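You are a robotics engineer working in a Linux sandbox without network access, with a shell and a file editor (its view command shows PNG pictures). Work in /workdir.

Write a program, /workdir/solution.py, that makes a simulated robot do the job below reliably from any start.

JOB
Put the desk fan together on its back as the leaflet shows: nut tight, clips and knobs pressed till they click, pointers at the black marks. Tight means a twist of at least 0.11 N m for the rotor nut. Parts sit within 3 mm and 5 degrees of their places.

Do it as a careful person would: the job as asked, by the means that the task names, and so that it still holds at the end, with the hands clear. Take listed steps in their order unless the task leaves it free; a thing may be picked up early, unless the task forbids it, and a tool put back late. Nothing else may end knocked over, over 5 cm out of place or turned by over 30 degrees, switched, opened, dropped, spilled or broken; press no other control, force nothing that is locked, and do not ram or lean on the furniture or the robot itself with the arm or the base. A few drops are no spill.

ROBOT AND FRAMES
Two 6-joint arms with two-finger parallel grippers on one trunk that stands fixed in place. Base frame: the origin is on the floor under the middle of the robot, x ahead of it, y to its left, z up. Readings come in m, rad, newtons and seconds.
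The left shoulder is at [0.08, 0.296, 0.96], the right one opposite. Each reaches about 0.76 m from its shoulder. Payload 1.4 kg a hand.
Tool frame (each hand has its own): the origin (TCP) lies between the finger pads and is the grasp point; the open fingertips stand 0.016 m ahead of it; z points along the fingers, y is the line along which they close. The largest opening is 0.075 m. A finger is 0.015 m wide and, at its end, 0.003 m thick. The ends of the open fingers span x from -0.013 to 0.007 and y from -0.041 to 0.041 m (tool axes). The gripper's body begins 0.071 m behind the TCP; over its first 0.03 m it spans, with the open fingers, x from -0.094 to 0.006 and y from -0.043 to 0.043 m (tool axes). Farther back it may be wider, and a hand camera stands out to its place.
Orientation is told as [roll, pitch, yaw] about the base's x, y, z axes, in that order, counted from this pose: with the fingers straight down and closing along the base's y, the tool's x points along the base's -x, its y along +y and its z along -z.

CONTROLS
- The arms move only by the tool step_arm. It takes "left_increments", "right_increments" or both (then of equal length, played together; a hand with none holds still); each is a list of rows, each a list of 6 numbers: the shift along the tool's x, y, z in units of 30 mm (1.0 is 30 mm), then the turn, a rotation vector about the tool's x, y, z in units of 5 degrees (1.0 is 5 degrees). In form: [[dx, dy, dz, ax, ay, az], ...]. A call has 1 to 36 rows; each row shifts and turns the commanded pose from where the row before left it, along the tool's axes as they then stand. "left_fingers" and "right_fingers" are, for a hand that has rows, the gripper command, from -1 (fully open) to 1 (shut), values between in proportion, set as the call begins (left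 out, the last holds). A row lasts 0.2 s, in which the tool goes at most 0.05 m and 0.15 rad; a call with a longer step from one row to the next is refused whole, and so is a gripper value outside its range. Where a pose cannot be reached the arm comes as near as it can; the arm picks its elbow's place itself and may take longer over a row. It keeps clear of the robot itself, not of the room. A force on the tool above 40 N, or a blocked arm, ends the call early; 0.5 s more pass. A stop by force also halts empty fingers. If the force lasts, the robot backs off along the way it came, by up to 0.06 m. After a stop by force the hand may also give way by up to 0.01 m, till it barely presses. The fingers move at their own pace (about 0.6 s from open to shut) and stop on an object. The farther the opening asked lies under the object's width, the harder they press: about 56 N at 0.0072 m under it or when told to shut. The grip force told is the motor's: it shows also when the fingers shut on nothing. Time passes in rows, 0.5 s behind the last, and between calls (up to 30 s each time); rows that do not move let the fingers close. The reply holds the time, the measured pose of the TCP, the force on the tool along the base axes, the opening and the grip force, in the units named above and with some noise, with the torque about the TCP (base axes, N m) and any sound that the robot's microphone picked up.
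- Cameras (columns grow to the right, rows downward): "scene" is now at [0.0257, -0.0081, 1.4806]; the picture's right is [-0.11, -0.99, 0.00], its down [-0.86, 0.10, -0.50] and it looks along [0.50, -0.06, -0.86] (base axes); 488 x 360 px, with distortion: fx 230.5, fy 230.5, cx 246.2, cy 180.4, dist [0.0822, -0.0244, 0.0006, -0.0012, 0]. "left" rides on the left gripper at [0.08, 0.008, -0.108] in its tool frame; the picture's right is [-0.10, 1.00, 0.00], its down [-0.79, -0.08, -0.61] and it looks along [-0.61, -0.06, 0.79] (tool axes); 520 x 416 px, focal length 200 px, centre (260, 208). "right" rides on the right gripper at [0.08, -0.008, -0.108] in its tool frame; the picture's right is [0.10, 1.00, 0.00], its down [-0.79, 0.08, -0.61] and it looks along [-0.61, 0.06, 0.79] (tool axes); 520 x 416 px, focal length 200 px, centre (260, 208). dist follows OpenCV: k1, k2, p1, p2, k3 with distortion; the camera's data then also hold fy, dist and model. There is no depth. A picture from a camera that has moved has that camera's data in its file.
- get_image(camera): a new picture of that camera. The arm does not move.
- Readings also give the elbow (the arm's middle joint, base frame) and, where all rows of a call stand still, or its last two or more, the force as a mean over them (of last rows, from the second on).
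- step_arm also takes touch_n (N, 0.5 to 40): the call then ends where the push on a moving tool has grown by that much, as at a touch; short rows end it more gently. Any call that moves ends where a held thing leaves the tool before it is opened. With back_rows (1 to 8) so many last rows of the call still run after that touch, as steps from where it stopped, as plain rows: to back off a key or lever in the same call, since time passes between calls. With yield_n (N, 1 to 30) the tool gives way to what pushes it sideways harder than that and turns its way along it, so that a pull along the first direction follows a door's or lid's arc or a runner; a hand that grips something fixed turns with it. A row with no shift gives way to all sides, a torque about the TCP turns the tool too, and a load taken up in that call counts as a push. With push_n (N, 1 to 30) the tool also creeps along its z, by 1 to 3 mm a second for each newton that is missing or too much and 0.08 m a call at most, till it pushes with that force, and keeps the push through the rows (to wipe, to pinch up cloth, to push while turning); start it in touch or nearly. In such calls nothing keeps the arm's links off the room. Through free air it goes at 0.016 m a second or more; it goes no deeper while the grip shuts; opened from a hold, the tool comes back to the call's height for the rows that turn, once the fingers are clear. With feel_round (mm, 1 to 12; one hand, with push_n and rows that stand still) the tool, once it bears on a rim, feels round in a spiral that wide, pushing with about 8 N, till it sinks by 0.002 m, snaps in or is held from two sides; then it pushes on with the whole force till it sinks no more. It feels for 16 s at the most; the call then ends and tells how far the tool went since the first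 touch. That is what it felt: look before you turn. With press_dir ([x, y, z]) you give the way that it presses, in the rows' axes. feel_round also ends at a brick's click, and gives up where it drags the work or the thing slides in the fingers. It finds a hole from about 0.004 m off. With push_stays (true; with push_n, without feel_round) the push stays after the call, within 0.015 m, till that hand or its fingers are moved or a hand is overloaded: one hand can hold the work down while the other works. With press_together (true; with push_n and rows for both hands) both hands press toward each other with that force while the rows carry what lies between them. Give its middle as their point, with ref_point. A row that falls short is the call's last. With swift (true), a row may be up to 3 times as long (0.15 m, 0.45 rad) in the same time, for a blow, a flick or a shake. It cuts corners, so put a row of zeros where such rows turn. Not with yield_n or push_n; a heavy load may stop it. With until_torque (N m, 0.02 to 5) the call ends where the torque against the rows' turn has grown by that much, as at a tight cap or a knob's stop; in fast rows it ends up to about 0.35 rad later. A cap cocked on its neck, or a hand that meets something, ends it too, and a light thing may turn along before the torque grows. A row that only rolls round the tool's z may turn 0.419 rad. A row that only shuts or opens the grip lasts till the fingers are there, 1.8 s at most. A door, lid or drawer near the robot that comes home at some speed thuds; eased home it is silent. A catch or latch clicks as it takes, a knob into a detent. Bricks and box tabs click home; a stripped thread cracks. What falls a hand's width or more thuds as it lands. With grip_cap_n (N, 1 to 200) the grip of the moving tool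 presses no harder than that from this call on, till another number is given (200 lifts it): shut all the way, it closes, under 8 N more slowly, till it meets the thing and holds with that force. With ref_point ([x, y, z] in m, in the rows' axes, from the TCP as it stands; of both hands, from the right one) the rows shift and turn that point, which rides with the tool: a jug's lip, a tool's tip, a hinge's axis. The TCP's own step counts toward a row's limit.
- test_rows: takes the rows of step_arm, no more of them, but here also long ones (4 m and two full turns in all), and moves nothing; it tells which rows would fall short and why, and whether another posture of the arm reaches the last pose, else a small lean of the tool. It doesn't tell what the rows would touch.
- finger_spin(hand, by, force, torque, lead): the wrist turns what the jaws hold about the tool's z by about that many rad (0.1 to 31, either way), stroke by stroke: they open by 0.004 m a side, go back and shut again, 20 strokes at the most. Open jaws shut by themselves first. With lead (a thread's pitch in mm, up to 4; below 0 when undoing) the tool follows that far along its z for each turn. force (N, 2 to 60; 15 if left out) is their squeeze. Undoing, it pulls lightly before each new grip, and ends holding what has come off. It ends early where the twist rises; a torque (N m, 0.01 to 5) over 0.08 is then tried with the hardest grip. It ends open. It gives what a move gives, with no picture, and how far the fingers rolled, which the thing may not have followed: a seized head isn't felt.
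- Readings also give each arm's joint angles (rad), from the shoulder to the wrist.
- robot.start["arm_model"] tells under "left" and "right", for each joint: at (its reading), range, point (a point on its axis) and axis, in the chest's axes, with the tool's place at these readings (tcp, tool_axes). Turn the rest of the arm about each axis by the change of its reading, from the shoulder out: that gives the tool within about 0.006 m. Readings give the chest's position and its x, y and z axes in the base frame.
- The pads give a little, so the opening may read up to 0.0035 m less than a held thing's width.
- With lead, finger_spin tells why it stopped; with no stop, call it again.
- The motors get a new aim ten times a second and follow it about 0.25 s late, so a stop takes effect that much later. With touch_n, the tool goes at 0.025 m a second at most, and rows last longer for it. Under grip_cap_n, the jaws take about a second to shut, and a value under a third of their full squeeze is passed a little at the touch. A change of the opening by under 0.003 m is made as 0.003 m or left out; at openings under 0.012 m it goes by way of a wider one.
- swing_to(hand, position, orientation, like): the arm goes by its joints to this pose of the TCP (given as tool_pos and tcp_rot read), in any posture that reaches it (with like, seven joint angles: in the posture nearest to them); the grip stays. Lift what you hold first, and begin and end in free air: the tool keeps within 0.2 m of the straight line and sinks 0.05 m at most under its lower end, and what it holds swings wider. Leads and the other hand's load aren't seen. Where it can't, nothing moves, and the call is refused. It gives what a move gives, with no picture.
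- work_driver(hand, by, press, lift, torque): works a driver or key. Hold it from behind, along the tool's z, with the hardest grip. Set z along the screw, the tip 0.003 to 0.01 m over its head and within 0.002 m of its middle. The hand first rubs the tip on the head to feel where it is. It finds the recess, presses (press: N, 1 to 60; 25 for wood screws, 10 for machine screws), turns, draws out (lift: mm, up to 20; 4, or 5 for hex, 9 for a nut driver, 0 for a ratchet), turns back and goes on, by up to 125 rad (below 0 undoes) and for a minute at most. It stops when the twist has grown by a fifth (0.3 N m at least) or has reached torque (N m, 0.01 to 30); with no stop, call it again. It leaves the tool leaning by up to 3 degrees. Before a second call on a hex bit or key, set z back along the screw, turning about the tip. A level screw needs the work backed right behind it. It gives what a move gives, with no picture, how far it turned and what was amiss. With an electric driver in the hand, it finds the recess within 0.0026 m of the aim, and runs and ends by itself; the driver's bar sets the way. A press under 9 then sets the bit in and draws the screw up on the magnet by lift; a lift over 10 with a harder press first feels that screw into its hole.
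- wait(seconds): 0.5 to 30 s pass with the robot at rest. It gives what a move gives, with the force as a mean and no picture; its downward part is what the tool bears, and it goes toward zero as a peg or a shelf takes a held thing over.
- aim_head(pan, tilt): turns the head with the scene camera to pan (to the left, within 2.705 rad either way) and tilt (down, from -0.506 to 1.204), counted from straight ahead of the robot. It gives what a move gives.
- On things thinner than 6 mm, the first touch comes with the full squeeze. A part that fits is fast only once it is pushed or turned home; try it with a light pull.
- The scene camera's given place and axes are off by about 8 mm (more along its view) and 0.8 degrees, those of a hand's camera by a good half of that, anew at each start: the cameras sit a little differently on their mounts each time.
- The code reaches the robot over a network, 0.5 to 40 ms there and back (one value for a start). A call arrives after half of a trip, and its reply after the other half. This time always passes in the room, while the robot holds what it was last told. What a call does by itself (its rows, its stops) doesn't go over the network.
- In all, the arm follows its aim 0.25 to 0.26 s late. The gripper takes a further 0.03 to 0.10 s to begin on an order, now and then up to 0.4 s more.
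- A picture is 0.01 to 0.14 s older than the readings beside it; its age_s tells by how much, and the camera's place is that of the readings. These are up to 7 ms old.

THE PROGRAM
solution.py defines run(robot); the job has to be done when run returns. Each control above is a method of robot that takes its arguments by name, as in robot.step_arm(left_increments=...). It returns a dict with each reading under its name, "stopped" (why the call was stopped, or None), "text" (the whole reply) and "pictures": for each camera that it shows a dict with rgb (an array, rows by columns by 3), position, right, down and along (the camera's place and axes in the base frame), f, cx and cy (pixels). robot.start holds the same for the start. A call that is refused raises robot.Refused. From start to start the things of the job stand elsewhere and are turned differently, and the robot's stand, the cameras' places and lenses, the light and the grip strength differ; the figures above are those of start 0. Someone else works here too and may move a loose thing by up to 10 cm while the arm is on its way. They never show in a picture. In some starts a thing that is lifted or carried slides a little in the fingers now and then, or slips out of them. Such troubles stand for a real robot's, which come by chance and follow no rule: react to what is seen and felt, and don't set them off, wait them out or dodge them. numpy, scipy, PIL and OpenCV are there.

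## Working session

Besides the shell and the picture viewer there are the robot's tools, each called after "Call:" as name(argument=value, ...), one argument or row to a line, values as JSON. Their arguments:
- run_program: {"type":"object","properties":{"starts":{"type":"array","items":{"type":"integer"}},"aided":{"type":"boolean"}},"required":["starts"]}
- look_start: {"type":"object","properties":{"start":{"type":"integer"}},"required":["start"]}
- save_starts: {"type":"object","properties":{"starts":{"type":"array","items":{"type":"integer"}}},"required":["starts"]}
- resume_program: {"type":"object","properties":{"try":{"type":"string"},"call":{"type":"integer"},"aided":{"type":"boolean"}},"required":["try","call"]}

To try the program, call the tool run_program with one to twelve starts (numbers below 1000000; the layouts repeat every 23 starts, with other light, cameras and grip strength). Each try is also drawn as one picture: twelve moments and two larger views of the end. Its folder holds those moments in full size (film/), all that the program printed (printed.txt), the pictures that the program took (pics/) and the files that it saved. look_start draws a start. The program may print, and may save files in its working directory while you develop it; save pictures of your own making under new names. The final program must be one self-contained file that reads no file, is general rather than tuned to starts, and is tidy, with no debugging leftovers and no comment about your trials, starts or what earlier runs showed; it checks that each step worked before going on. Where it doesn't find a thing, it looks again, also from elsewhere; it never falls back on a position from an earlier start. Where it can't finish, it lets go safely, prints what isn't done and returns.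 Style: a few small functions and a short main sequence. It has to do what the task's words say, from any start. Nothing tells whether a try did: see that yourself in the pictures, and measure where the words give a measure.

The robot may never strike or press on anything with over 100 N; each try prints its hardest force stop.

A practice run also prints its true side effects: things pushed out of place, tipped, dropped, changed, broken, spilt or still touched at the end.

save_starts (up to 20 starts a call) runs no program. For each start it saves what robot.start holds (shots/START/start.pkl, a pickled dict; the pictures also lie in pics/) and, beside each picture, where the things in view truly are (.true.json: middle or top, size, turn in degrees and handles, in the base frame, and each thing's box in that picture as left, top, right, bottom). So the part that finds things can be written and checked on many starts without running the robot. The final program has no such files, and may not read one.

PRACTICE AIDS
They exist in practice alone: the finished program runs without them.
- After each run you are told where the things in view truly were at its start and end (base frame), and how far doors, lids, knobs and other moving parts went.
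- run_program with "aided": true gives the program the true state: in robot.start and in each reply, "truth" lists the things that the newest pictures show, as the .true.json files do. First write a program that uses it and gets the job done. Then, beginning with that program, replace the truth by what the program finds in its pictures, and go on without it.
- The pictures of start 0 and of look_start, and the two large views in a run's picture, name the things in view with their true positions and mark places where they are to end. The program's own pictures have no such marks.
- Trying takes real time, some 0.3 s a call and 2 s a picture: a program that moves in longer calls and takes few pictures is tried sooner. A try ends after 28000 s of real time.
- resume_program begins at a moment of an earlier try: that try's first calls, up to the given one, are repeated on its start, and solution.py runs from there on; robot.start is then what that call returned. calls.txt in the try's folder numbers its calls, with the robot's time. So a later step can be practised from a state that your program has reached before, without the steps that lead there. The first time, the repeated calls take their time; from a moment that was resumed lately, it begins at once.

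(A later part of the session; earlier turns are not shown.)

View /workdir/runs/032_start3/film.png

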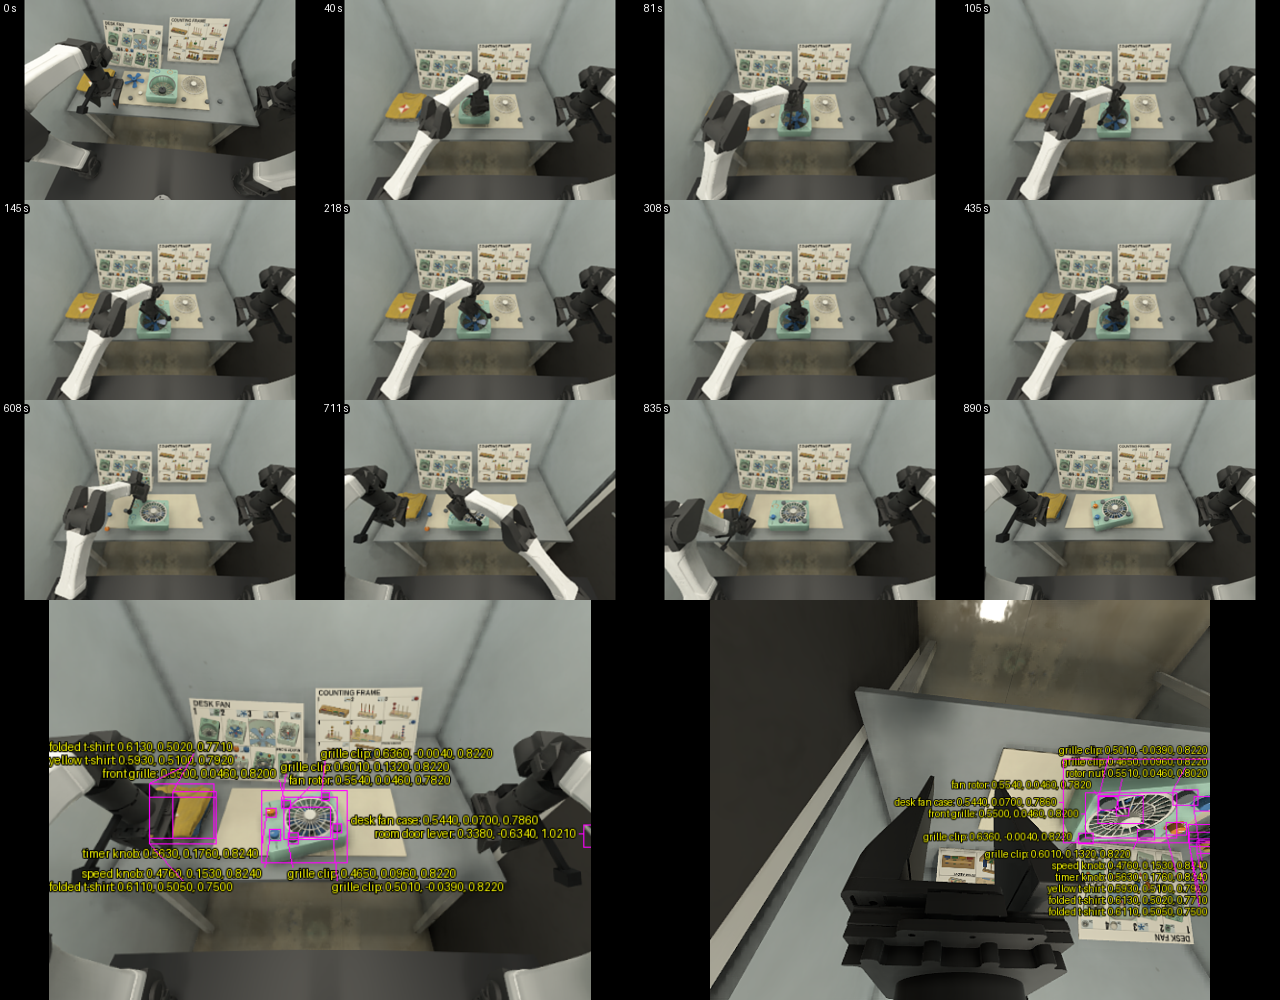

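```bash
cd /workdir && wc -l src/* && cat src/a_* src/b_* src/c_*
```

```text
   70 src/a_math.py
  157 src/b_vision.py
  260 src/c_models.py
  179 src/d_arm.py
  120 src/e_bench.py
  129 src/f_plan.py
  264 src/g_hands.py
  225 src/h_steps.py
 1404 total
import copy
from collections import namedtuple
from itertools import product, takewhile

import cv2
import numpy as np
from numpy.lib.stride_tricks import sliding_window_view
from numpy.linalg import inv, norm
from scipy.spatial.transform import Rotation

UP = np.array([0.0, 0.0, 1.0])
DOWN = np.diag([-1.0, 1.0, -1.0])


def pose(R=None, p=(0, 0, 0)):
    T = np.eye(4)
    if R is not None:
        T[:3, :3] = R
    T[:3, 3] = p
    return T


def turn(vector):
    return cv2.Rodrigues(np.asarray(vector, float))[0]


def angle(R):
    return Rotation.from_matrix(R[:3, :3]).as_rotvec()


def upright(p, yaw=0.0):
    return pose(turn(yaw * UP), p)


def shift(p):
    return pose(None, p)


def nudge(x):
    return pose(turn(x[3:]), x[:3])


def twist(T):
    return np.r_[T[:3, 3], angle(T)]


def apply(T, P):
    return np.asarray(P) @ T[:3, :3].T + T[:3, 3]


def gap_to(A, B):
    """Shift and turn from pose A to pose B, in the base's axes."""
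    return np.r_[B[:3, 3] - A[:3, 3], angle(B[:3, :3] @ A[:3, :3].T)]


def moved(T, x):
    return pose(turn(x[3:]) @ T[:3, :3], T[:3, 3] + x[:3])


def yaw_of(T):
    return np.arctan2(T[1, 0], T[0, 0])


def wrap(a, period=2 * np.pi):
    return (a + period / 2) % period - period / 2


def attitude(heading, tilt):
    """Fingers leaning forward by tilt along the heading, closing level."""
    return turn(heading * UP) @ turn([0, -tilt, 0]) @ DOWN


LIGHT = np.array([0.3, 0.4, 0.3])
MINT = np.array([-0.7, 1.0, -0.3])
BLUE = np.array([-0.9, -0.1, 0.7])
ORANGE = np.array([0.8, -0.3, -0.8])
ANY = np.zeros(3)


def chroma(image):
    """Red against green, blue against green and brightness, all as logarithms."""
    a = np.log(cv2.GaussianBlur(image, (0, 0), 1.0).clip(1))
    return a[..., 0] - a[..., 1], a[..., 2] - a[..., 1], a[..., 1]


def white_balance(image):
    """Gains that bring the grey table, the beige board and the mint case to their colours."""
    u, v, y = chroma(image)
    lit = y > np.log(55)
    count = np.histogram2d(u[lit], v[lit], 140, [[-0.7, 0.7]] * 2)[0].astype(np.float32)
    count = np.log(cv2.GaussianBlur(count, (0, 0), 2.0) + 0.5)
    near = cv2.dilate(count, np.ones((7, 7)))
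    score = count + np.roll(near, (-8, 16), (0, 1)) + np.roll(near, (21, 11), (0, 1))
    i, j = np.unravel_index(score.argmax(), score.shape)
    return np.exp([0.695 - i / 100, 0, 0.695 - j / 100]).astype(np.float32)


def lookup(image, pixels):
    grid = pixels.reshape(len(pixels), -1, 2).clip(-1e4, 1e4).astype(np.float32)
    return cv2.remap(image, grid, None, cv2.INTER_LINEAR).reshape(pixels.shape[:-1] + image.shape[2:])


class View:
    """A picture with its lens, the camera's pose and a mask of what isn't hidden."""

    def __init__(self, picture, gains=1.0):
        self.image = picture["rgb"].astype(np.float32) * gains
        self.focal = np.array([picture["f"], picture.get("fy", picture["f"])])
        self.centre = np.array([picture["cx"], picture["cy"]]) - 0.5
        self.dist = picture.get("dist", np.zeros(5))
        axes = np.array([picture["right"], picture["down"], picture["along"]]).T
        self.pose = pose(turn(angle(axes)), picture["position"])
        self.free = np.ones(self.image.shape[:2], np.float32)

    def project(self, X):
        x = X[..., :2] / np.maximum(X[..., 2:], 1e-3)
        r = (x * x).sum(-1, keepdims=True).clip(0, 2.5)
        return x * (1 + self.dist[0] * r + self.dist[1] * r * r) * self.focal + self.centre

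    def pixels(self, P):
        return self.project(apply(inv(self.pose), P))

    def hide(self, X):
        cv2.fillPoly(self.free, [self.project(X).clip(-2000, 2000).round().astype(np.int32)], 0.0)

    def without(self, P):
        """A copy in which the body that these points (base frame) span is hidden too."""
        other = copy.copy(self)
        X = apply(inv(self.pose), P)
        X[:, 2] = X[:, 2].clip(0.01)
        outline = cv2.convexHull(self.project(X).clip(-9000, 9000).astype(np.int32))
        other.free = cv2.fillPoly(self.free.copy(), [outline], 0.0)
        return other


def edges(points, outward, colour, along=None, line=False):
    """Rows of point, outward direction, tangent, colour inside less outside, and thin line or step."""
    n = len(points)
    along = np.cross(UP, outward) if along is None else along
    return np.hstack([np.broadcast_to(a, (n, np.shape(a)[-1])) for a in (points, outward, along, colour, [line])])


def circle(centre, radius, n):
    a = (np.arange(n) + 0.5) * 2 * np.pi / n
    outward = np.c_[np.cos(a), np.sin(a), 0 * a]
    return np.asarray(centre) + radius * outward, outward


def silhouette(points, outward, profile, eye, colour):
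    """The outline of an upright prism whose side is given as (inset, height) pairs."""
    options = np.stack([points - outward * inset + UP * z for inset, z in profile], 1)
    sight = options - eye
    outermost = np.arctan2(np.einsum("ijk,ik->ij", sight, outward), -sight[..., 2]).argmax(1)
    return edges(options[np.arange(len(points)), outermost], outward, colour)


def cylinder(centre, radius, bottom, top, eye, colour, n=32, m=4):
    """The outline of an upright cylinder."""
    points, outward = circle((*centre, 0), radius, n)
    found = [silhouette(points, outward, [(0, bottom), (0, top)], eye, colour)]
    sight = eye[:2] - centre
    for side in (1, -1):
        a = np.arctan2(sight[1], sight[0]) + side * np.arccos(min(radius / norm(sight), 0.99))
        out = np.array([np.cos(a), np.sin(a), 0])
        heights = bottom + (top - bottom) * (np.arange(m) + 0.5) / m
        found.append(edges(np.r_[centre, 0] + radius * out + np.outer(heights, UP), out, colour, UP))
    return np.vstack(found)


def normals(view, X, outward, along):
    pixel = view.project(X)
    t = view.project(X + 1e-4 * along) - pixel
    t /= norm(t, axis=1, keepdims=True) + 1e-12
    n = np.c_[t[:, 1], -t[:, 0]]
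    out = view.project(X + 1e-4 * outward) - pixel
    return pixel, t, n * np.where((n * out).sum(1) < 0, -1, 1)[:, None]


def trace(view, T, E, reach):
    """Seek each edge of E across its expected place: pixel, normal, contrast and whether it is in view."""
    X = apply(T, E[:, :3])
    pixel, t, n = normals(view, X, E[:, 3:6] @ T[:3, :3].T, E[:, 6:9] @ T[:3, :3].T)
    steps = np.arange(-reach - 3, reach + 3.01, 0.5)
    across = pixel[:, None] + steps[:, None] * n[:, None]
    colours = sum(lookup(view.image, across + k * t[:, None]) for k in (-1, 0, 1)) / 3
    windows = sliding_window_view(colours * np.sqrt(120 / colours.mean((1, 2), keepdims=True).clip(30, 120)), 13, axis=1)
    x = np.arange(-6, 7) / 2
    step = -x * np.exp(-x * x / 1.6)
    line = np.exp(-x * x / 2.4) * (1 - x * x / 1.2)
    line -= line.mean()
    change = np.einsum("ijkl,il->ijk", windows, np.where(E[:, 12:] > 0, line / line.clip(0).sum(), step / step.clip(0).sum()))
    response = np.where(E[:, 9:12].any(1)[:, None], np.einsum("ijk,ik->ij", change, E[:, 9:12]), 0.6 * norm(change, axis=2))
    clear = sliding_window_view(lookup(view.free, across)[:, 3:-3], 7, axis=1).min(2) > 0.99
    steps = steps[6:-6]
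    k = (response * clear * np.exp(-0.5 * (steps / reach) ** 2)).argmax(1).clip(1, len(steps) - 2)
    i = np.arange(len(E))
    a, b, c = response[i, k - 1], response[i, k], response[i, k + 1]
    offset = steps[k] + 0.5 * ((a - c) / np.minimum(2 * (a - 2 * b + c), -1e-6)).clip(-1, 1)
    seen = (X[:, 2] > 0.02) & clear[:, len(steps) // 2]
    peak = seen & clear[i, k] & (b > 4) & (np.maximum(a, c) < 1.1 * b)
    return pixel + offset[:, None] * n, n, b * peak, seen


class Fit:
    """The pose of a thing in the camera's frame, from its edges and a guess with the given spread."""

    def __init__(self, view, guess, model, spread, reaches=(10, 6, 3, 2), start=None):
        T = guess if start is None else start
        prior = inv(spread) if np.ndim(spread) == 2 else np.diag(np.asarray(spread, float) ** -2)
        for reach in reaches:
            E = model(inv(T)[:3, 3])
            pixel, n, contrast, seen = trace(view, T, E, reach)
            for k in range(5):
                X = apply(T, E[:, :3])
                miss = ((view.project(X) - pixel) * n).sum(1)
                depth = X[:, 2:].clip(0.02)
                g = np.c_[n * view.focal, -(n * view.focal * X[:, :2]).sum(1, keepdims=True) / depth] / depth @ T[:3, :3]
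                J = np.c_[g, np.cross(E[:, :3], g)]
                scale = max(0.5, reach / 2 * 0.65 ** k)
                weight = (np.minimum(contrast / 12, 1) / (1 + (miss / scale) ** 2) / max(scale, 0.7)) ** 2
                self.information = J.T @ (J * weight[:, None])
                pull = J.T @ (weight * miss) + prior @ twist(inv(guess) @ T)
                T = T @ nudge(-np.linalg.solve(self.information + prior, pull))
        self.pose, self.edges = T, E
        self.hit = (contrast > 0) & (np.abs(miss) < 0.8)
        self.count = self.hit.sum()
        self.share = self.count / max(seen.sum(), 1)


# Each hand camera's nominal pose in its tool frame.
MOUNTS = {"left": pose(turn([-0.4966, -0.5478, 1.6014]), (0.08, 0.008, -0.108)),
          "right": pose(turn([-0.5337, -0.4842, 1.4154]), (0.08, -0.008, -0.108))}

# A finger's outline as its camera sees it (tool axes, y from the pad), each from the tip on.
FINGER_BACK = np.array([[6.2, 1.9, 15], [6.2, 2.9, 11.6], [6.3, 3.9, 5.4], [6.4, 5, -1.4], [6.5, 6.4, -9.4], [6.6, 8.9, -17.4],
                        [6.7, 12, -24.4], [6.8, 15.2, -32.4], [6.9, 20.4, -45.4], [7.1, 24.7, -56.4]]) / 1000
FINGER_FRONT = np.array([[3.2, 0.2, 15], [-1.8, 0.1, 14.6], [-6.8, 0, 11], [-12.7, 0, 3.4], [-22, 0, -6.7], [-30.4, 0.8, -15.3],
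                         [-40.3, 1.5, -27.5]]) / 1000
TIP = 0.016

# The case's frame lies on the fan's axis at the height of its back, with x toward the knobs.
CASE_TOP = 0.068
WELL = 0.083
CASE_BOX = np.array([[0.15, 0.1], [-0.1, 0.1], [-0.1, -0.1], [0.15, -0.1]])
PINS = [(0.07, -0.07), (-0.07, -0.07), (0.07, 0.07), (-0.07, 0.07)]
SHAFTS = [(0.1225, 0.045), (0.1225, -0.045)]


def finger_edges(gap):
    found = []
    for side in (1, -1):
        for curve, out in ((FINGER_BACK, side), (FINGER_FRONT, -side)):
            curve = (curve + [0, gap / 2, 0]) * [1, side, 1]
            along = np.diff(curve, axis=0)
            for t in (1 / 6, 1 / 2, 5 / 6):
                found.append(edges(curve[:-1] + t * along, [0, out, 0], -LIGHT, along / norm(along, axis=1, keepdims=True)))
        found.append(edges([[0.0052, side * (gap / 2 + 0.001), TIP]] * 6, UP, -LIGHT, [0, 1, 0]))
    return np.vstack(found)


def hide_gripper(view, mount, gap):
    finger = np.vstack([[-0.05, 0.002, -0.04], FINGER_FRONT[::-1], [0.0052, 0.001, TIP], FINGER_BACK, [0.007, 0.031, -0.066]])
    for side in (1, -1):
        view.hide(apply(inv(mount), (finger + [0, gap / 2, 0]) * [1, side, 1]))
    view.hide(apply(inv(mount), [[0.006, 0.07, -0.059], [0.006, -0.07, -0.059], [0.05, -0.07, -0.105], [0.05, 0.07, -0.105]]))
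    view.free = cv2.erode(view.free, np.ones((3, 3)))


def case_rim(count=24, corner=0.017):
    centres = CASE_BOX - corner * np.sign(CASE_BOX)
    points, angles = [], []
    for i in range(4):
        for t in (np.arange(4) + 0.5) / 4:
            points.append(centres[i])
            angles.append(i + t)
        for t in (np.arange(count) + 0.5) / count:
            points.append(centres[i] * (1 - t) + centres[(i + 1) % 4] * t)
            angles.append(i + 1)
    angles = np.array(angles) * np.pi / 2
    outward = np.c_[np.cos(angles), np.sin(angles), 0 * angles]
    return np.c_[points, 0 * angles] + corner * outward, outward


CASE_RIM = case_rim()
CASE_HULL = np.vstack([CASE_RIM[0], CASE_RIM[0] + CASE_TOP * UP])


def case_edges(eye, pegs=PINS + SHAFTS):
    """The case's outline, its dark seat, the rings round the knobs and the pegs that are still bare."""
    top = CASE_TOP
    found = [silhouette(*CASE_RIM, [(0, 0.0017), (0, top - 0.0013), (0.0004, top - 0.0004), (0.0013, top)], eye, MINT),
             edges(*circle((0, 0, top), 0.0876, 120), -0.7 * MINT - 0.3 * LIGHT),
             edges(*circle((*SHAFTS[0], top), 0.01775, 28), [-0.3, -0.4, 0.3], line=True),
             edges(*circle((*SHAFTS[1], top), 0.01775, 28), -0.7 * MINT, line=True)]
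    return np.vstack(found + [cylinder(peg, 0.0027, top, top + 0.0074, eye, -MINT, 8, 2) for peg in pegs])


def mintness(view):
    u, v, y = chroma(view.image)
    return ((np.minimum(-u, -v) - 0.02) / 0.07).clip(0, 1) * (y > np.log(35))


def seek_case(view, guess, spread):
    """A rough pose of the case in the camera's frame: the sampled pose whose outline best frames the mint colour."""
    mint = (2 * mintness(view) - 1) * view.free
    E = case_edges(inv(guess)[:3, 3])[:232:2]
    n = normals(view, apply(guess, E[:, :3]), E[:, 3:6] @ guess[:3, :3].T, E[:, 6:9] @ guess[:3, :3].T)[2] * np.sign(E[:, 10:11])
    chance = np.random.default_rng(0)
    mean, scatter = np.zeros(6), spread
    for blur in (5, 5, 4, 4, 3, 3, 2, 2, 1.5, 1.5):
        soft = cv2.GaussianBlur(mint, (0, 0), blur)
        x = chance.multivariate_normal(mean, scatter, 400)
        X = apply(guess, E[:, :3] @ Rotation.from_rotvec(-x[:, 3:]).as_matrix() + x[:, None, :3])
        pixel = view.project(X)
        score = (lookup(soft, pixel - n * blur) - lookup(soft, pixel + n * blur)).clip(0).sum(1)
        best = x[np.argsort(0.5 * (x @ inv(spread) * x).sum(1) - score)[:25]]
        scatter = 0.7 * (best - mean).T @ (best - mean) / 25 + 0.15 * scatter
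        mean = best.mean(0)
    return guess @ nudge(mean)


# A part's frame lies on its axis at its underside. The fingers take it by a round body of that radius and
# height, with their tips at grip. It fits alike after a turn by period (0: after any).
Kind = namedtuple("Kind", "name radius height grip extent period")
Part = namedtuple("Part", "kind pose")
ROTOR = Kind("rotor", 0.0176, 0.023, 0.0125, 0.076, 2 * np.pi / 5)
NUT = Kind("nut", 0.0144, 0.0122, 0.0035, 0.0145, 0)
GRILLE = Kind("grille", 0.02, 0.0175, 0.007, 0.087, 2 * np.pi / 24)
CLIP = Kind("clip", 0.0154, 0.0103, 0.0038, 0.0155, 0)
BLUE_KNOB = Kind("blue knob", 0.0139, 0.0146, 0.006, 0.014, 0)
ORANGE_KNOB = Kind("orange knob", 0.0139, 0.0146, 0.006, 0.014, 0)
KNOBS = (BLUE_KNOB, ORANGE_KNOB)
KINDS = (ROTOR, GRILLE, NUT, CLIP) + KNOBS
ROTOR_SEAT = upright(0.022 * UP, -np.pi / 2)
NUT_SEAT = shift(0.046 * UP)
GRILLE_SEAT = shift(0.062 * UP)
THREAD_TOP = 0.055
PEG_TOP = 0.0755
BLADE = np.array([[21.7, -8.7, 7.1], [41.3, -15.6, 5.3], [60.3, -22.4, 4], [70.1, -18.5, 4.7], [74.3, -7.3, 7.4],
                  [74.4, 4.3, 9.9], [67.9, 11.3, 11.5], [60.3, 13.3, 11.8], [42.3, 11, 11.1], [21.9, 8.6, 10.5]]) / 1000


def part_edges(kind, eye, lit=True):
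    """A part's outline. The near rim of its top shows only where it is lit from above, not in the hand's shade."""
    top = (0, 0, kind.height)
    rim, outward = circle(top, kind.radius, 40)
    near = outward[:, :2] @ eye[:2] > kind.radius
    bevel = 0.002 if kind.extent < 0.02 else 0.001
    found = [silhouette(rim[~near], outward[~near], [(0, 0), (bevel, bevel)], eye, ANY)]
    if lit:
        found.append(edges(rim[near], outward[near], LIGHT))
    if kind is ROTOR:
        found.append(edges(*circle(top, 0.0036, 12), -LIGHT))
        for k in range(5):
            blade = BLADE @ turn(UP * k * kind.period).T
            along = np.diff(blade, axis=0)
            tangent = along / norm(along, axis=1, keepdims=True)
            found += [edges(blade[:-1] + t * along, np.cross(tangent, UP), BLUE, tangent) for t in (0.25, 0.75)]
    elif kind is GRILLE:
        found.append(edges(*circle((0, 0, 0.0043), 0.0864, 60), LIGHT))
        found.append(edges(*circle((0, 0, 0.0048), 0.0787, 48), -LIGHT))
        points, outward = (a @ turn(UP * kind.period / 2) for a in circle((0, 0, 0.0043), 0.066, 24))
        found.append(edges(points, np.cross(UP, outward), LIGHT, outward, line=True))
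    else:
        found.append(edges(rim[near] - top, outward[near], ANY))
        found.append(cylinder((0, 0), kind.radius, 0.002, kind.height - 0.002, eye, ANY, 1, 3)[1:])
    return np.vstack(found)


def hull(kind):
    if kind.extent < 0.02:
        return np.vstack([circle((0, 0, z), kind.extent + 0.001, 12)[0] for z in (0, kind.height)])
    return np.vstack([circle((0, 0, 0.004), kind.extent + 0.002, 24)[0], circle((0, 0, kind.height), kind.radius, 12)[0]])


def top_colours(view, kind, T, share=0.7, n=90):
    """Colours round a ring on the part's top, and where they are in view."""
    pixel = view.project(apply(T, circle((0, 0, kind.height), share * kind.radius, n)[0]))
    return lookup(view.image, pixel), lookup(view.free, pixel) > 0.99


def has_colour(kind, colour):
    """Whether colours (logarithms of red, green and blue) suit the kind."""
    red, green, blue = np.moveaxis(colour, -1, 0)
    if kind in (ROTOR, BLUE_KNOB):
        return blue - red > 0.4
    if kind is ORANGE_KNOB:
        return red - green > 0.35
    return (np.abs(red - green) < 0.13) & (np.abs(blue - green + 0.03) < 0.16)


def looks_like(view, kind, T):
    colours, seen = top_colours(view, kind, T)
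    return seen.mean() > 0.4 and has_colour(kind, np.log(np.median(colours[seen], axis=0).clip(1)))


def stands_out(view, kind, T):
    """Whether the part's top is plain and, if grey or white, darker or lighter than what it lies on."""
    top, seen = top_colours(view, kind, T)
    around, free = top_colours(view, kind, T, 1.6)
    ratio = np.median(top[seen, 2]) / np.median(around[free, 2]) if free.any() else 1.0
    plain = np.divide(*np.percentile(top[seen, 1], [75, 25])) < 1.2
    return plain and (ratio < 0.97 if kind is CLIP else ratio > 1.03 if kind in (NUT, GRILLE) else True)


def pointer_turn(view, kind, T):
    """How far a knob's white pointer is turned from the x axis of its frame T, or None if it can't be seen."""
    rings = [top_colours(view, kind, T @ shift(0.0014 * UP), share) for share in (0.5, 0.6, 0.7, 0.8)]
    white = sum(colours.min(1) * seen for colours, seen in rings)
    white = (white - np.median(white)).clip(0)
    if white.max() < 80:
        return None
    peak = white.argmax() + np.arange(-7, 8)
    weight = (white[peak % 90] - 0.3 * white.max()).clip(0)
    return (peak + 0.5) @ weight / weight.sum() * 2 * np.pi / 90


def pointer_line(view, kind, T):
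    """The direction of the pointer's own middle line, which lies near the x axis of T."""
    along, across = np.mgrid[0.002:0.0106:0.0005, -0.004:0.0041:0.0002]
    white = lookup(view.image, view.project(apply(T, np.dstack([along, across, 0 * along + kind.height + 0.0014])))).min(2)
    weight = (white - np.percentile(white, [30, 90]) @ [0.65, 0.35]).clip(1e-6)
    return np.polyfit(along[:, 0], (weight * across).sum(1) / weight.sum(1), 1, w=weight.sum(1))[0]


def rim_score(image, free, radius):
    """How much of a circle of that radius (in cells) shows round each cell."""
    dx, dy = np.gradient(image, axis=(0, 1))
    xx, xy, yy = (dx * dx).sum(2), (dx * dy).sum(2), (dy * dy).sum(2)
    score = np.zeros(free.shape)
    for c, s, _ in circle(0, 1, 24)[1]:
        across = np.sqrt((c * c * xx + 2 * c * s * xy + s * s * yy).clip(0))
        rim = (across - np.sqrt((xx + yy - across ** 2).clip(0))).clip(0, 0.06) * free / (24 * 0.06)
        score += np.roll(rim, (-round(c * radius), -round(s * radius)), (0, 1))
    rough = cv2.medianBlur((np.sqrt(xx + yy) * 500).clip(0, 255).astype(np.uint8), 11) / 500
    return cv2.GaussianBlur(score - 3 * rough, (0, 0), 0.7)


def spots(view, kind, level):
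    """Places where the view shows the kind's colour and shape, the clearest first."""
    step, height, y = 0.002, 0.007 if kind is ROTOR else kind.height, view.pose[1, 3]
    places = np.dstack(np.broadcast_arrays(*np.ogrid[0.3:0.8:step, y - 0.35:y + 0.35:step], level + height))
    pixel = view.pixels(places)
    image = cv2.GaussianBlur(np.log(lookup(view.image, pixel).clip(15)), (0, 0), 0.7)
    free = cv2.erode(lookup(view.free, pixel), np.ones((3, 3))) > 0.99
    if kind is ROTOR:
        score = cv2.GaussianBlur(1.0 * free * has_colour(kind, image), (0, 0), 0.035 / step)
    else:
        score = rim_score(image, free, kind.radius / step) * free * has_colour(kind, cv2.blur(image, (9, 9)))
    peaks = (score > 0.22) & (norm(places - view.pose[:3, 3], axis=2) < 0.47) & (score == cv2.dilate(score, np.ones((11, 11))))
    return places[peaks][np.argsort(-score[peaks])] - UP * height


def fit_part(view, kind, guess, spread, reaches=(4, 3, 2, 2), starts=(np.eye(4),), lit=True):
    """Fit a part near a guess (camera's frame), from each of the starts."""
    fits = [Fit(view, guess @ upright((0, 0, 0), yaw_of(start)), lambda eye: part_edges(kind, eye, lit), spread, reaches, guess @ start)
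            for start in starts]
    fit = max(fits, key=lambda fit: fit.count)
    fit.good = fit.share > (0.4 if kind is ROTOR else 0.5) and fit.count > (16 if lit else 10)
    if kind in KNOBS and fit.good and lit:
        yaw = pointer_turn(view, kind, fit.pose)
        fit.good = yaw is not None
        fit.pose = fit.pose @ upright((0, 0, 0), yaw or 0.0)
    return fit


def fit_lying(view, kind, place, reaches=(4, 3, 2, 2)):
    """Fit a part that lies about there, turned any way, and perhaps tilted on an edge."""
    guess = inv(view.pose) @ shift(place)
    if kind.period:
        starts = [upright((0, 0, 0), yaw) for yaw in np.arange(0, kind.period, 0.13)]
        return fit_part(view, kind, guess, [0.006, 0.006, 0.004, 0.05, 0.05, 0.1], (8, 6, 4, 3, 2), starts)
    level = fit_part(view, kind, guess, [0.006, 0.006, 0.004, 0.01, 0.01, 0.001], reaches)
    if level.good and level.share > 0.8:
        return level
    top = shift(kind.height * UP)
    starts = [inv(guess) @ level.pose @ upright((0, 0, 0), -yaw_of(inv(guess) @ level.pose)) @ top @ pose(turn(0.38 * axis)) @ inv(top) for axis in circle(0, 1, 8)[1]]
    tilted = fit_part(view, kind, guess, [0.008, 0.008, 0.004, 0.4, 0.4, 0.001], (4, 3, 2, 2), starts)
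    leans = (view.pose @ tilted.pose)[2, 2] < np.cos(0.2)
    return tilted if tilted.good and leans and tilted.share > level.share * level.good + 0.08 else level


def find_parts(view, kind, places, expected=False):
    """The parts of a kind that lie at these places, the surest first."""
    fits = [fit_lying(view, kind, place) for place in places[:6]]
    return [Part(kind, view.pose @ fit.pose) for fit in sorted(fits, key=lambda fit: -fit.share)
            if fit.good and fit.share > 0.62 and looks_like(view, kind, fit.pose) and (expected or stands_out(view, kind, fit.pose))]
```

```bash
cd /workdir && cat src/d_* src/e_*
```

```text
JOINTS = [0, 1, 3, 4, 5, 6]
FRICTION = np.array([0.0025, 0.012, 0.008, 0.008, 0.005, 0.005])
STIFFNESS = np.array([80.0, 80.0, 80.0, 10.0, 10.0, 10.0])


class Trouble(Exception):
    """The job can't go on."""


class Mishap(Trouble):
    """A step went wrong and may be tried again."""


class Arm:
    def __init__(self, robot, side):
        model = robot.start["arm_model"][side]
        self.robot, self.side = robot, side
        self.at = np.array(model["at"])[JOINTS]
        self.points = np.array(model["point"])[JOINTS] + robot.start["chest position"]
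        self.axes = np.array(model["axis"])[JOINTS]
        self.axes /= norm(self.axes, axis=1, keepdims=True)
        self.tool = pose(turn(angle(np.array(model["tool_axes"]).T)), np.add(model["tcp"], robot.start["chest position"]))
        self.low, self.high = (np.array(model["range"])[JOINTS] + [0.05, -0.05]).T
        self.low[2] = 0.42
        self.offset = np.array([0.0, 0.012, -0.015, 0.015, 0.0, 0.0])
        self.play, self.bend = np.zeros((2, 6))
        self.kind, self.held, self.heard = None, None, ""
        self.mount, self.gains = MOUNTS[side], None
        self.read(robot.start)
        self.command = self.q.copy()

    def fk(self, q, jacobian=False):
        T, axes, points = np.eye(4), [], []
        for axis, point, a in zip(self.axes, self.points, q - self.at):
            axes.append(T[:3, :3] @ axis)
            points.append(apply(T, point))
            R = turn(axis * a)
            T = T @ pose(R, point - R @ point)
        T = T @ self.tool
        if jacobian:
            return T, np.c_[np.cross(axes, T[:3, 3] - np.array(points)), axes].T
        return T

    def ik(self, T, q):
        """Joint angles of the tool pose T near q, or None."""
        for _ in range(14):
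            now, J = self.fk(q, True)
            error = gap_to(now, T)
            if norm(error) < 1e-5:
                return q
            step = np.linalg.solve(J.T @ J + 1e-5 * np.eye(6), J.T @ error)
            q = q + step / max(1, np.abs(step).max() / 0.4)
            q[2] = max(q[2], 0.3)
        return None

    def solve(self, T, margin=0.0):
        """Joint readings at which the tool truly has pose T, or None if out of range."""
        bearing = self.bearing(T[:3, 3])
        spin = wrap(np.arctan2(-T[0, 1], T[1, 1]) - bearing)
        q = self.ik(T, np.array([bearing * self.axes[0, 2], 0.8, 0, 1.1, 1.57, spin * self.axes[5, 2].round()]) + [0, 0, 1, 0, 0, 0])
        if q is None:
            return None
        q = q - self.offset - self.play
        return q if np.all(q > self.low + margin) and np.all(q < self.high - margin) else None

    def bearing(self, p):
        return np.arctan2(p[1] - self.points[0, 1], p[0] - self.points[0, 0])

    def may_reach(self, p):
        return norm(p[:2] - self.points[0, :2]) < 0.7

    def read(self, reply):
        side = self.side
        told = pose(Rotation.from_euler("xyz", reply[side + "_tcp_rot"]).as_matrix() @ DOWN, reply[side + "_tool_pos"])
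        self.locate(told, np.array(reply[side + "_joint angles"])[JOINTS])
        self.gap = reply[side + "_finger_gap"]
        self.heard += reply.get("heard") or ""
        self.force = np.array(reply[side + "_force"])  #dev
        self.moment = np.array(reply[side + "_moment"])  #dev

    def locate(self, told, q):
        """Refine rounded joint readings by the tool's told pose."""
        now, J = self.fk(q, True)
        weight = np.repeat([1e4, 2e3], 3)
        self.q = q + np.linalg.lstsq(np.vstack([J * weight[:, None], 200 * np.eye(6)]), np.r_[gap_to(now, told) * weight, np.zeros(6)], rcond=None)[0]

    @property
    def pose(self):
        return self.fk(self.q + self.offset + self.play)

    @property
    def holds(self):
        return self.kind is not None and -0.0045 < self.gap - 2 * self.kind.radius < 0.003

    def swing(self, q):
        """Command joint angles outright. This also makes the command known again after a call that ended early."""
        T = self.fk(q)
        orientation = Rotation.from_matrix(T[:3, :3] @ DOWN).as_euler("xyz")
        self.read(self.robot.swing_to(hand=self.side, position=T[:3, 3].tolist(), orientation=orientation.tolist(), like=np.insert(q, 2, 0).tolist()))
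        self.command, self.bend = q, np.zeros(6)

    def follow(self, path, opening=None, **options):
        """Command a list of joint angles, a row each. Returns why the robot stopped early, if it did."""
        steps = [self.command]
        for q in path:
            span = gap_to(self.fk(steps[-1]), self.fk(q))
            steps += list(np.linspace(steps[-1], q, int(max(norm(span[:3]) / 0.045, norm(span[3:]) / 0.14)) + 2)[1:])
        poses = [self.fk(q) for q in steps]
        rows = [(twist(inv(a) @ b) / np.repeat([0.03, np.radians(5)], 3)).tolist() for a, b in zip(poses, poses[1:])]
        if opening is not None:
            options[self.side + "_fingers"] = float(np.clip(1 - opening / 0.0375, -1, 1))
        for i in range(0, len(rows), 36):
            reply = self.robot.step_arm(**{self.side + "_increments": rows[i:i + 36]}, **options)
            self.command = steps[min(i + 36, len(rows))]
            self.read(reply)
            if reply["stopped"]:
                self.swing(self.q)
                break
        if self.kind and not self.holds:
            name, self.kind = self.kind.name, None
            raise Mishap(f"the {name} isn't in the fingers")
        return reply["stopped"]

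    def grip(self, opening, **options):
        return self.follow([self.command], opening, **options)

    def line(self, goal, pace):
        """Joint readings along a straight line to the goal's, or by the joints where that leaves the range."""
        start = self.fk(self.q)
        span = gap_to(start, self.fk(goal))
        count = int(max(norm(span[:3]), np.abs(goal - self.q).max() / 3.2, norm(span[3:]) / 3.2) / pace) + 1
        path = [self.q]
        for t in np.arange(1, count + 1) / count:
            q = self.ik(moved(start, span * t), path[-1])
            if q is None or np.any(q < self.low - 0.04) or np.any(q > self.high + 0.04):
                break
            path.append(q)
        return path[1:] if np.abs(path[-1] - goal).max() < 0.01 and len(path) > 1 else np.linspace(self.q, goal, 2 * count + 1)[1:]

    def lead(self, path, push=0.0, **options):
        """Follow a path of readings with each joint's command ahead by its friction, pushing down with that force."""
        ahead, commands = np.clip(self.command - self.q - self.bend, -1.3 * FRICTION, 1.3 * FRICTION), []
        least, most = np.minimum(ahead, -FRICTION), np.maximum(ahead, FRICTION)
        for before, q in zip([self.q] + list(path), path):
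            ahead = np.clip(ahead + 6 * (q - before), least, most)
            self.bend = -push * self.fk(q, True)[1][2] / STIFFNESS
            commands.append(q + ahead + self.bend)
        return self.follow(commands, **options)

    def press(self, force, rows=3):
        """Push straight down with that force. The soft joints are commanded to where they then give way to."""
        self.bend = -force * self.fk(self.q, True)[1][2] / STIFFNESS
        return self.follow(np.linspace(self.command, self.q + self.bend, rows + 1)[1:])

    def aim(self, T):
        q = self.solve(T)
        if q is None:
            raise Mishap(f"the {self.side} hand can't reach {T[:3, 3].round(3)}")
        return q

    def move(self, T, pace=0.025, **options):
        if self.lead(self.line(self.aim(T), pace), **options):
            raise Mishap(f"the {self.side} hand met something on its way")

    def rise(self, height, pace=0.025):
        """Go straight up to that height, and back toward the shoulder where the reach asks for it."""
        if self.pose[2, 3] > height - 0.01:
            return
        T = shift((height - self.pose[2, 3]) * UP) @ self.pose
        back = -turn(self.bearing(T[:3, 3]) * UP)[:, 0]
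        poses = [shift(back * distance) @ T for distance in np.arange(0, 0.05, 0.005)]
        self.move(next((T for T in poses if self.solve(T) is not None), T), pace)

    def strain(self, T):
        """How near the pose brings the joints to their limits."""
        q = self.solve(T, 0.03)
        return np.inf if q is None else np.exp(-np.minimum(q - self.low, self.high - q) / 0.12).sum()


OFFSET_SPREAD = np.array([0.02, 0.03, 0.03, 0.035, 0.035, 0.05])
PLAY = np.array([0.003, 0.002, 0.002, 0.003, 0.003, 0.003])


def lever(frame, point):
    """Maps a shift and turn about the point (base axes) to a twist of the frame in its own axes."""
    R = frame[:3, :3].T
    return np.block([[R, R @ np.cross(frame[:3, 3] - point, np.eye(3))], [0 * R, R]])


class Bench:
    """Both arms and what is known of the work. One Kalman filter holds the joints' offsets and the case's pose."""

    def __init__(self, robot):
        self.robot = robot
        self.arms = self.left, self.right = Arm(robot, "left"), Arm(robot, "right")
        self.case = self.home = None
        self.spread = np.diag(np.r_[OFFSET_SPREAD, OFFSET_SPREAD, 0.02, 0.02, 0.015, 0.05] ** 2)
        self.pegs = PINS + SHAFTS
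        self.loose, self.fitted = [], []

    def loosen(self, distance, yaw):
        """Allow for the case having slid."""
        self.spread[12:, 12:] += np.diag([distance, distance, 0, yaw]) ** 2

    def look(self, arm):
        """A view from the hand's camera, placed by the case where that shows in it."""
        reply = self.robot.get_image(camera=arm.side)
        picture = reply["pictures"][arm.side]
        arm.heard += reply.get("heard") or ""
        if arm.gains is None:
            arm.gains = white_balance(picture["rgb"].astype(np.float32))
        view = View(picture, arm.gains)
        arm.locate(view.pose @ inv(MOUNTS[arm.side]), arm.q)
        arm.play = np.zeros(6)
        view.pose = arm.pose @ arm.mount
        hide_gripper(view, arm.mount, arm.gap)
        clear = view
        for kind, T in self.fitted:
            clear = clear.without(apply(self.case @ T, hull(kind))) if kind.extent < 0.02 and T[2, 3] > 0.06 else clear
        if arm.kind:
            clear = clear.without(apply(arm.pose @ arm.held, hull(arm.kind)))
        view.sighted = self.sight(arm, clear)
        view.pose = arm.pose @ arm.mount
        keep(self, arm, view)  #dev
        return view

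    def watch(self, arm):
        """A view in which the case has to show."""
        for _ in range(2):
            view = self.look(arm)
            if view.sighted:
                return view
            self.loosen(0.01, 0.1)
        raise Mishap("the case isn't where it was")

    def calibrate(self, arm):
        """Find the camera's true place on the hand from the outline of the fingers."""
        view = View(self.robot.get_image(camera=arm.side)["pictures"][arm.side])
        view.image = np.minimum(view.image, 0.55 * np.percentile(view.image[100:250], 75))
        E = finger_edges(arm.gap)
        fit = Fit(view, inv(MOUNTS[arm.side]), lambda eye: E, [0.005] * 3 + [0.007] * 3, (20, 14, 8, 4, 2))
        if fit.share > 0.65:
            arm.mount = inv(fit.pose)
        return fit.share > 0.65

    def case_model(self, eye):
        return case_edges(eye, self.pegs)

    def sight(self, arm, view):
        """Fit the case in the view and update the filter. The arm's pose then holds relative to the case."""
        tool, J = arm.fk(arm.q + arm.offset, True)
        by_joints = -lever(self.case, tool[:3, 3]) @ J
        first = 6 * self.arms.index(arm)
        H = np.zeros((6, 16))
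        H[:, first:first + 6] = by_joints
        H[[0, 1, 2, 5], [12, 13, 14, 15]] = 1
        S = H @ self.spread @ H.T + by_joints * PLAY ** 2 @ by_joints.T + np.diag([0.0007] * 3 + [0.001] * 3) ** 2
        guess = inv(view.pose) @ self.case
        fit = Fit(view, guess, self.case_model, S, (8, 5, 3, 2))
        if fit.share < 0.75:
            other = Fit(view, guess, self.case_model, S, (8, 5, 3, 2), seek_case(view, guess, S))
            fit = other if other.count > fit.count else fit
        self.last = fit  #dev
        if fit.share < 0.55 or fit.count < 40:
            return False
        gain = self.spread @ H.T @ inv(S)
        change = gain @ twist(inv(guess) @ fit.pose)
        self.spread = self.spread - gain @ (S - inv(inv(S) + fit.information)) @ gain.T
        self.left.offset = self.left.offset + change[:6]
        self.right.offset = self.right.offset + change[6:12]
        self.case = self.case @ upright(change[12:15], change[15])
        arm.play = np.linalg.lstsq(J, gap_to(arm.pose, self.case @ inv(arm.mount @ fit.pose)), rcond=None)[0]
        return True

    def find_case(self):
        """Find the case with the head's camera, as a mint patch with the right outline."""
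        picture = self.robot.get_image(camera="scene")["pictures"]["scene"]
        view = View(picture, white_balance(picture["rgb"].astype(np.float32)))
        patches = cv2.findContours((mintness(view) > 0.5).astype(np.uint8), cv2.RETR_EXTERNAL, cv2.CHAIN_APPROX_NONE)[0]
        fits = []
        for patch in sorted(patches, key=cv2.contourArea)[-2:]:
            m = cv2.moments(cv2.convexHull(patch))
            ray = np.r_[(np.array([m["m10"], m["m01"]]) / (m["m00"] + 1e-6) - view.centre) / view.focal, 1]
            middle = apply(view.pose, ray * view.focal[0] * np.sqrt(0.047 / (m["m00"] + 1)))
            for yaw in np.arange(12) * np.pi / 6:
                guess = inv(view.pose) @ upright(middle, yaw) @ shift([-0.025, 0, -0.04])
                depth = np.r_[guess[:3, :3].T @ ray * 0.04, 0, 0, 0]
                S = np.diag([0.01, 0.01, 0.01, 0.015, 0.015, 0.15]) ** 2 + np.outer(depth, depth)
                fits.append(Fit(view, guess, self.case_model, S * 4, (5, 3, 2, 2), seek_case(view, guess, S)))
        fit = max(fits, key=lambda fit: fit.count)
        self.last = fit  #dev
        if fit.share < 0.5:
            return False
        found = view.pose @ fit.pose
        self.case = upright(np.r_[found[:2, 3], (found if self.case is None else self.case)[2, 3]], yaw_of(found))
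        self.loosen(0.01, 0.03)
        return True
```

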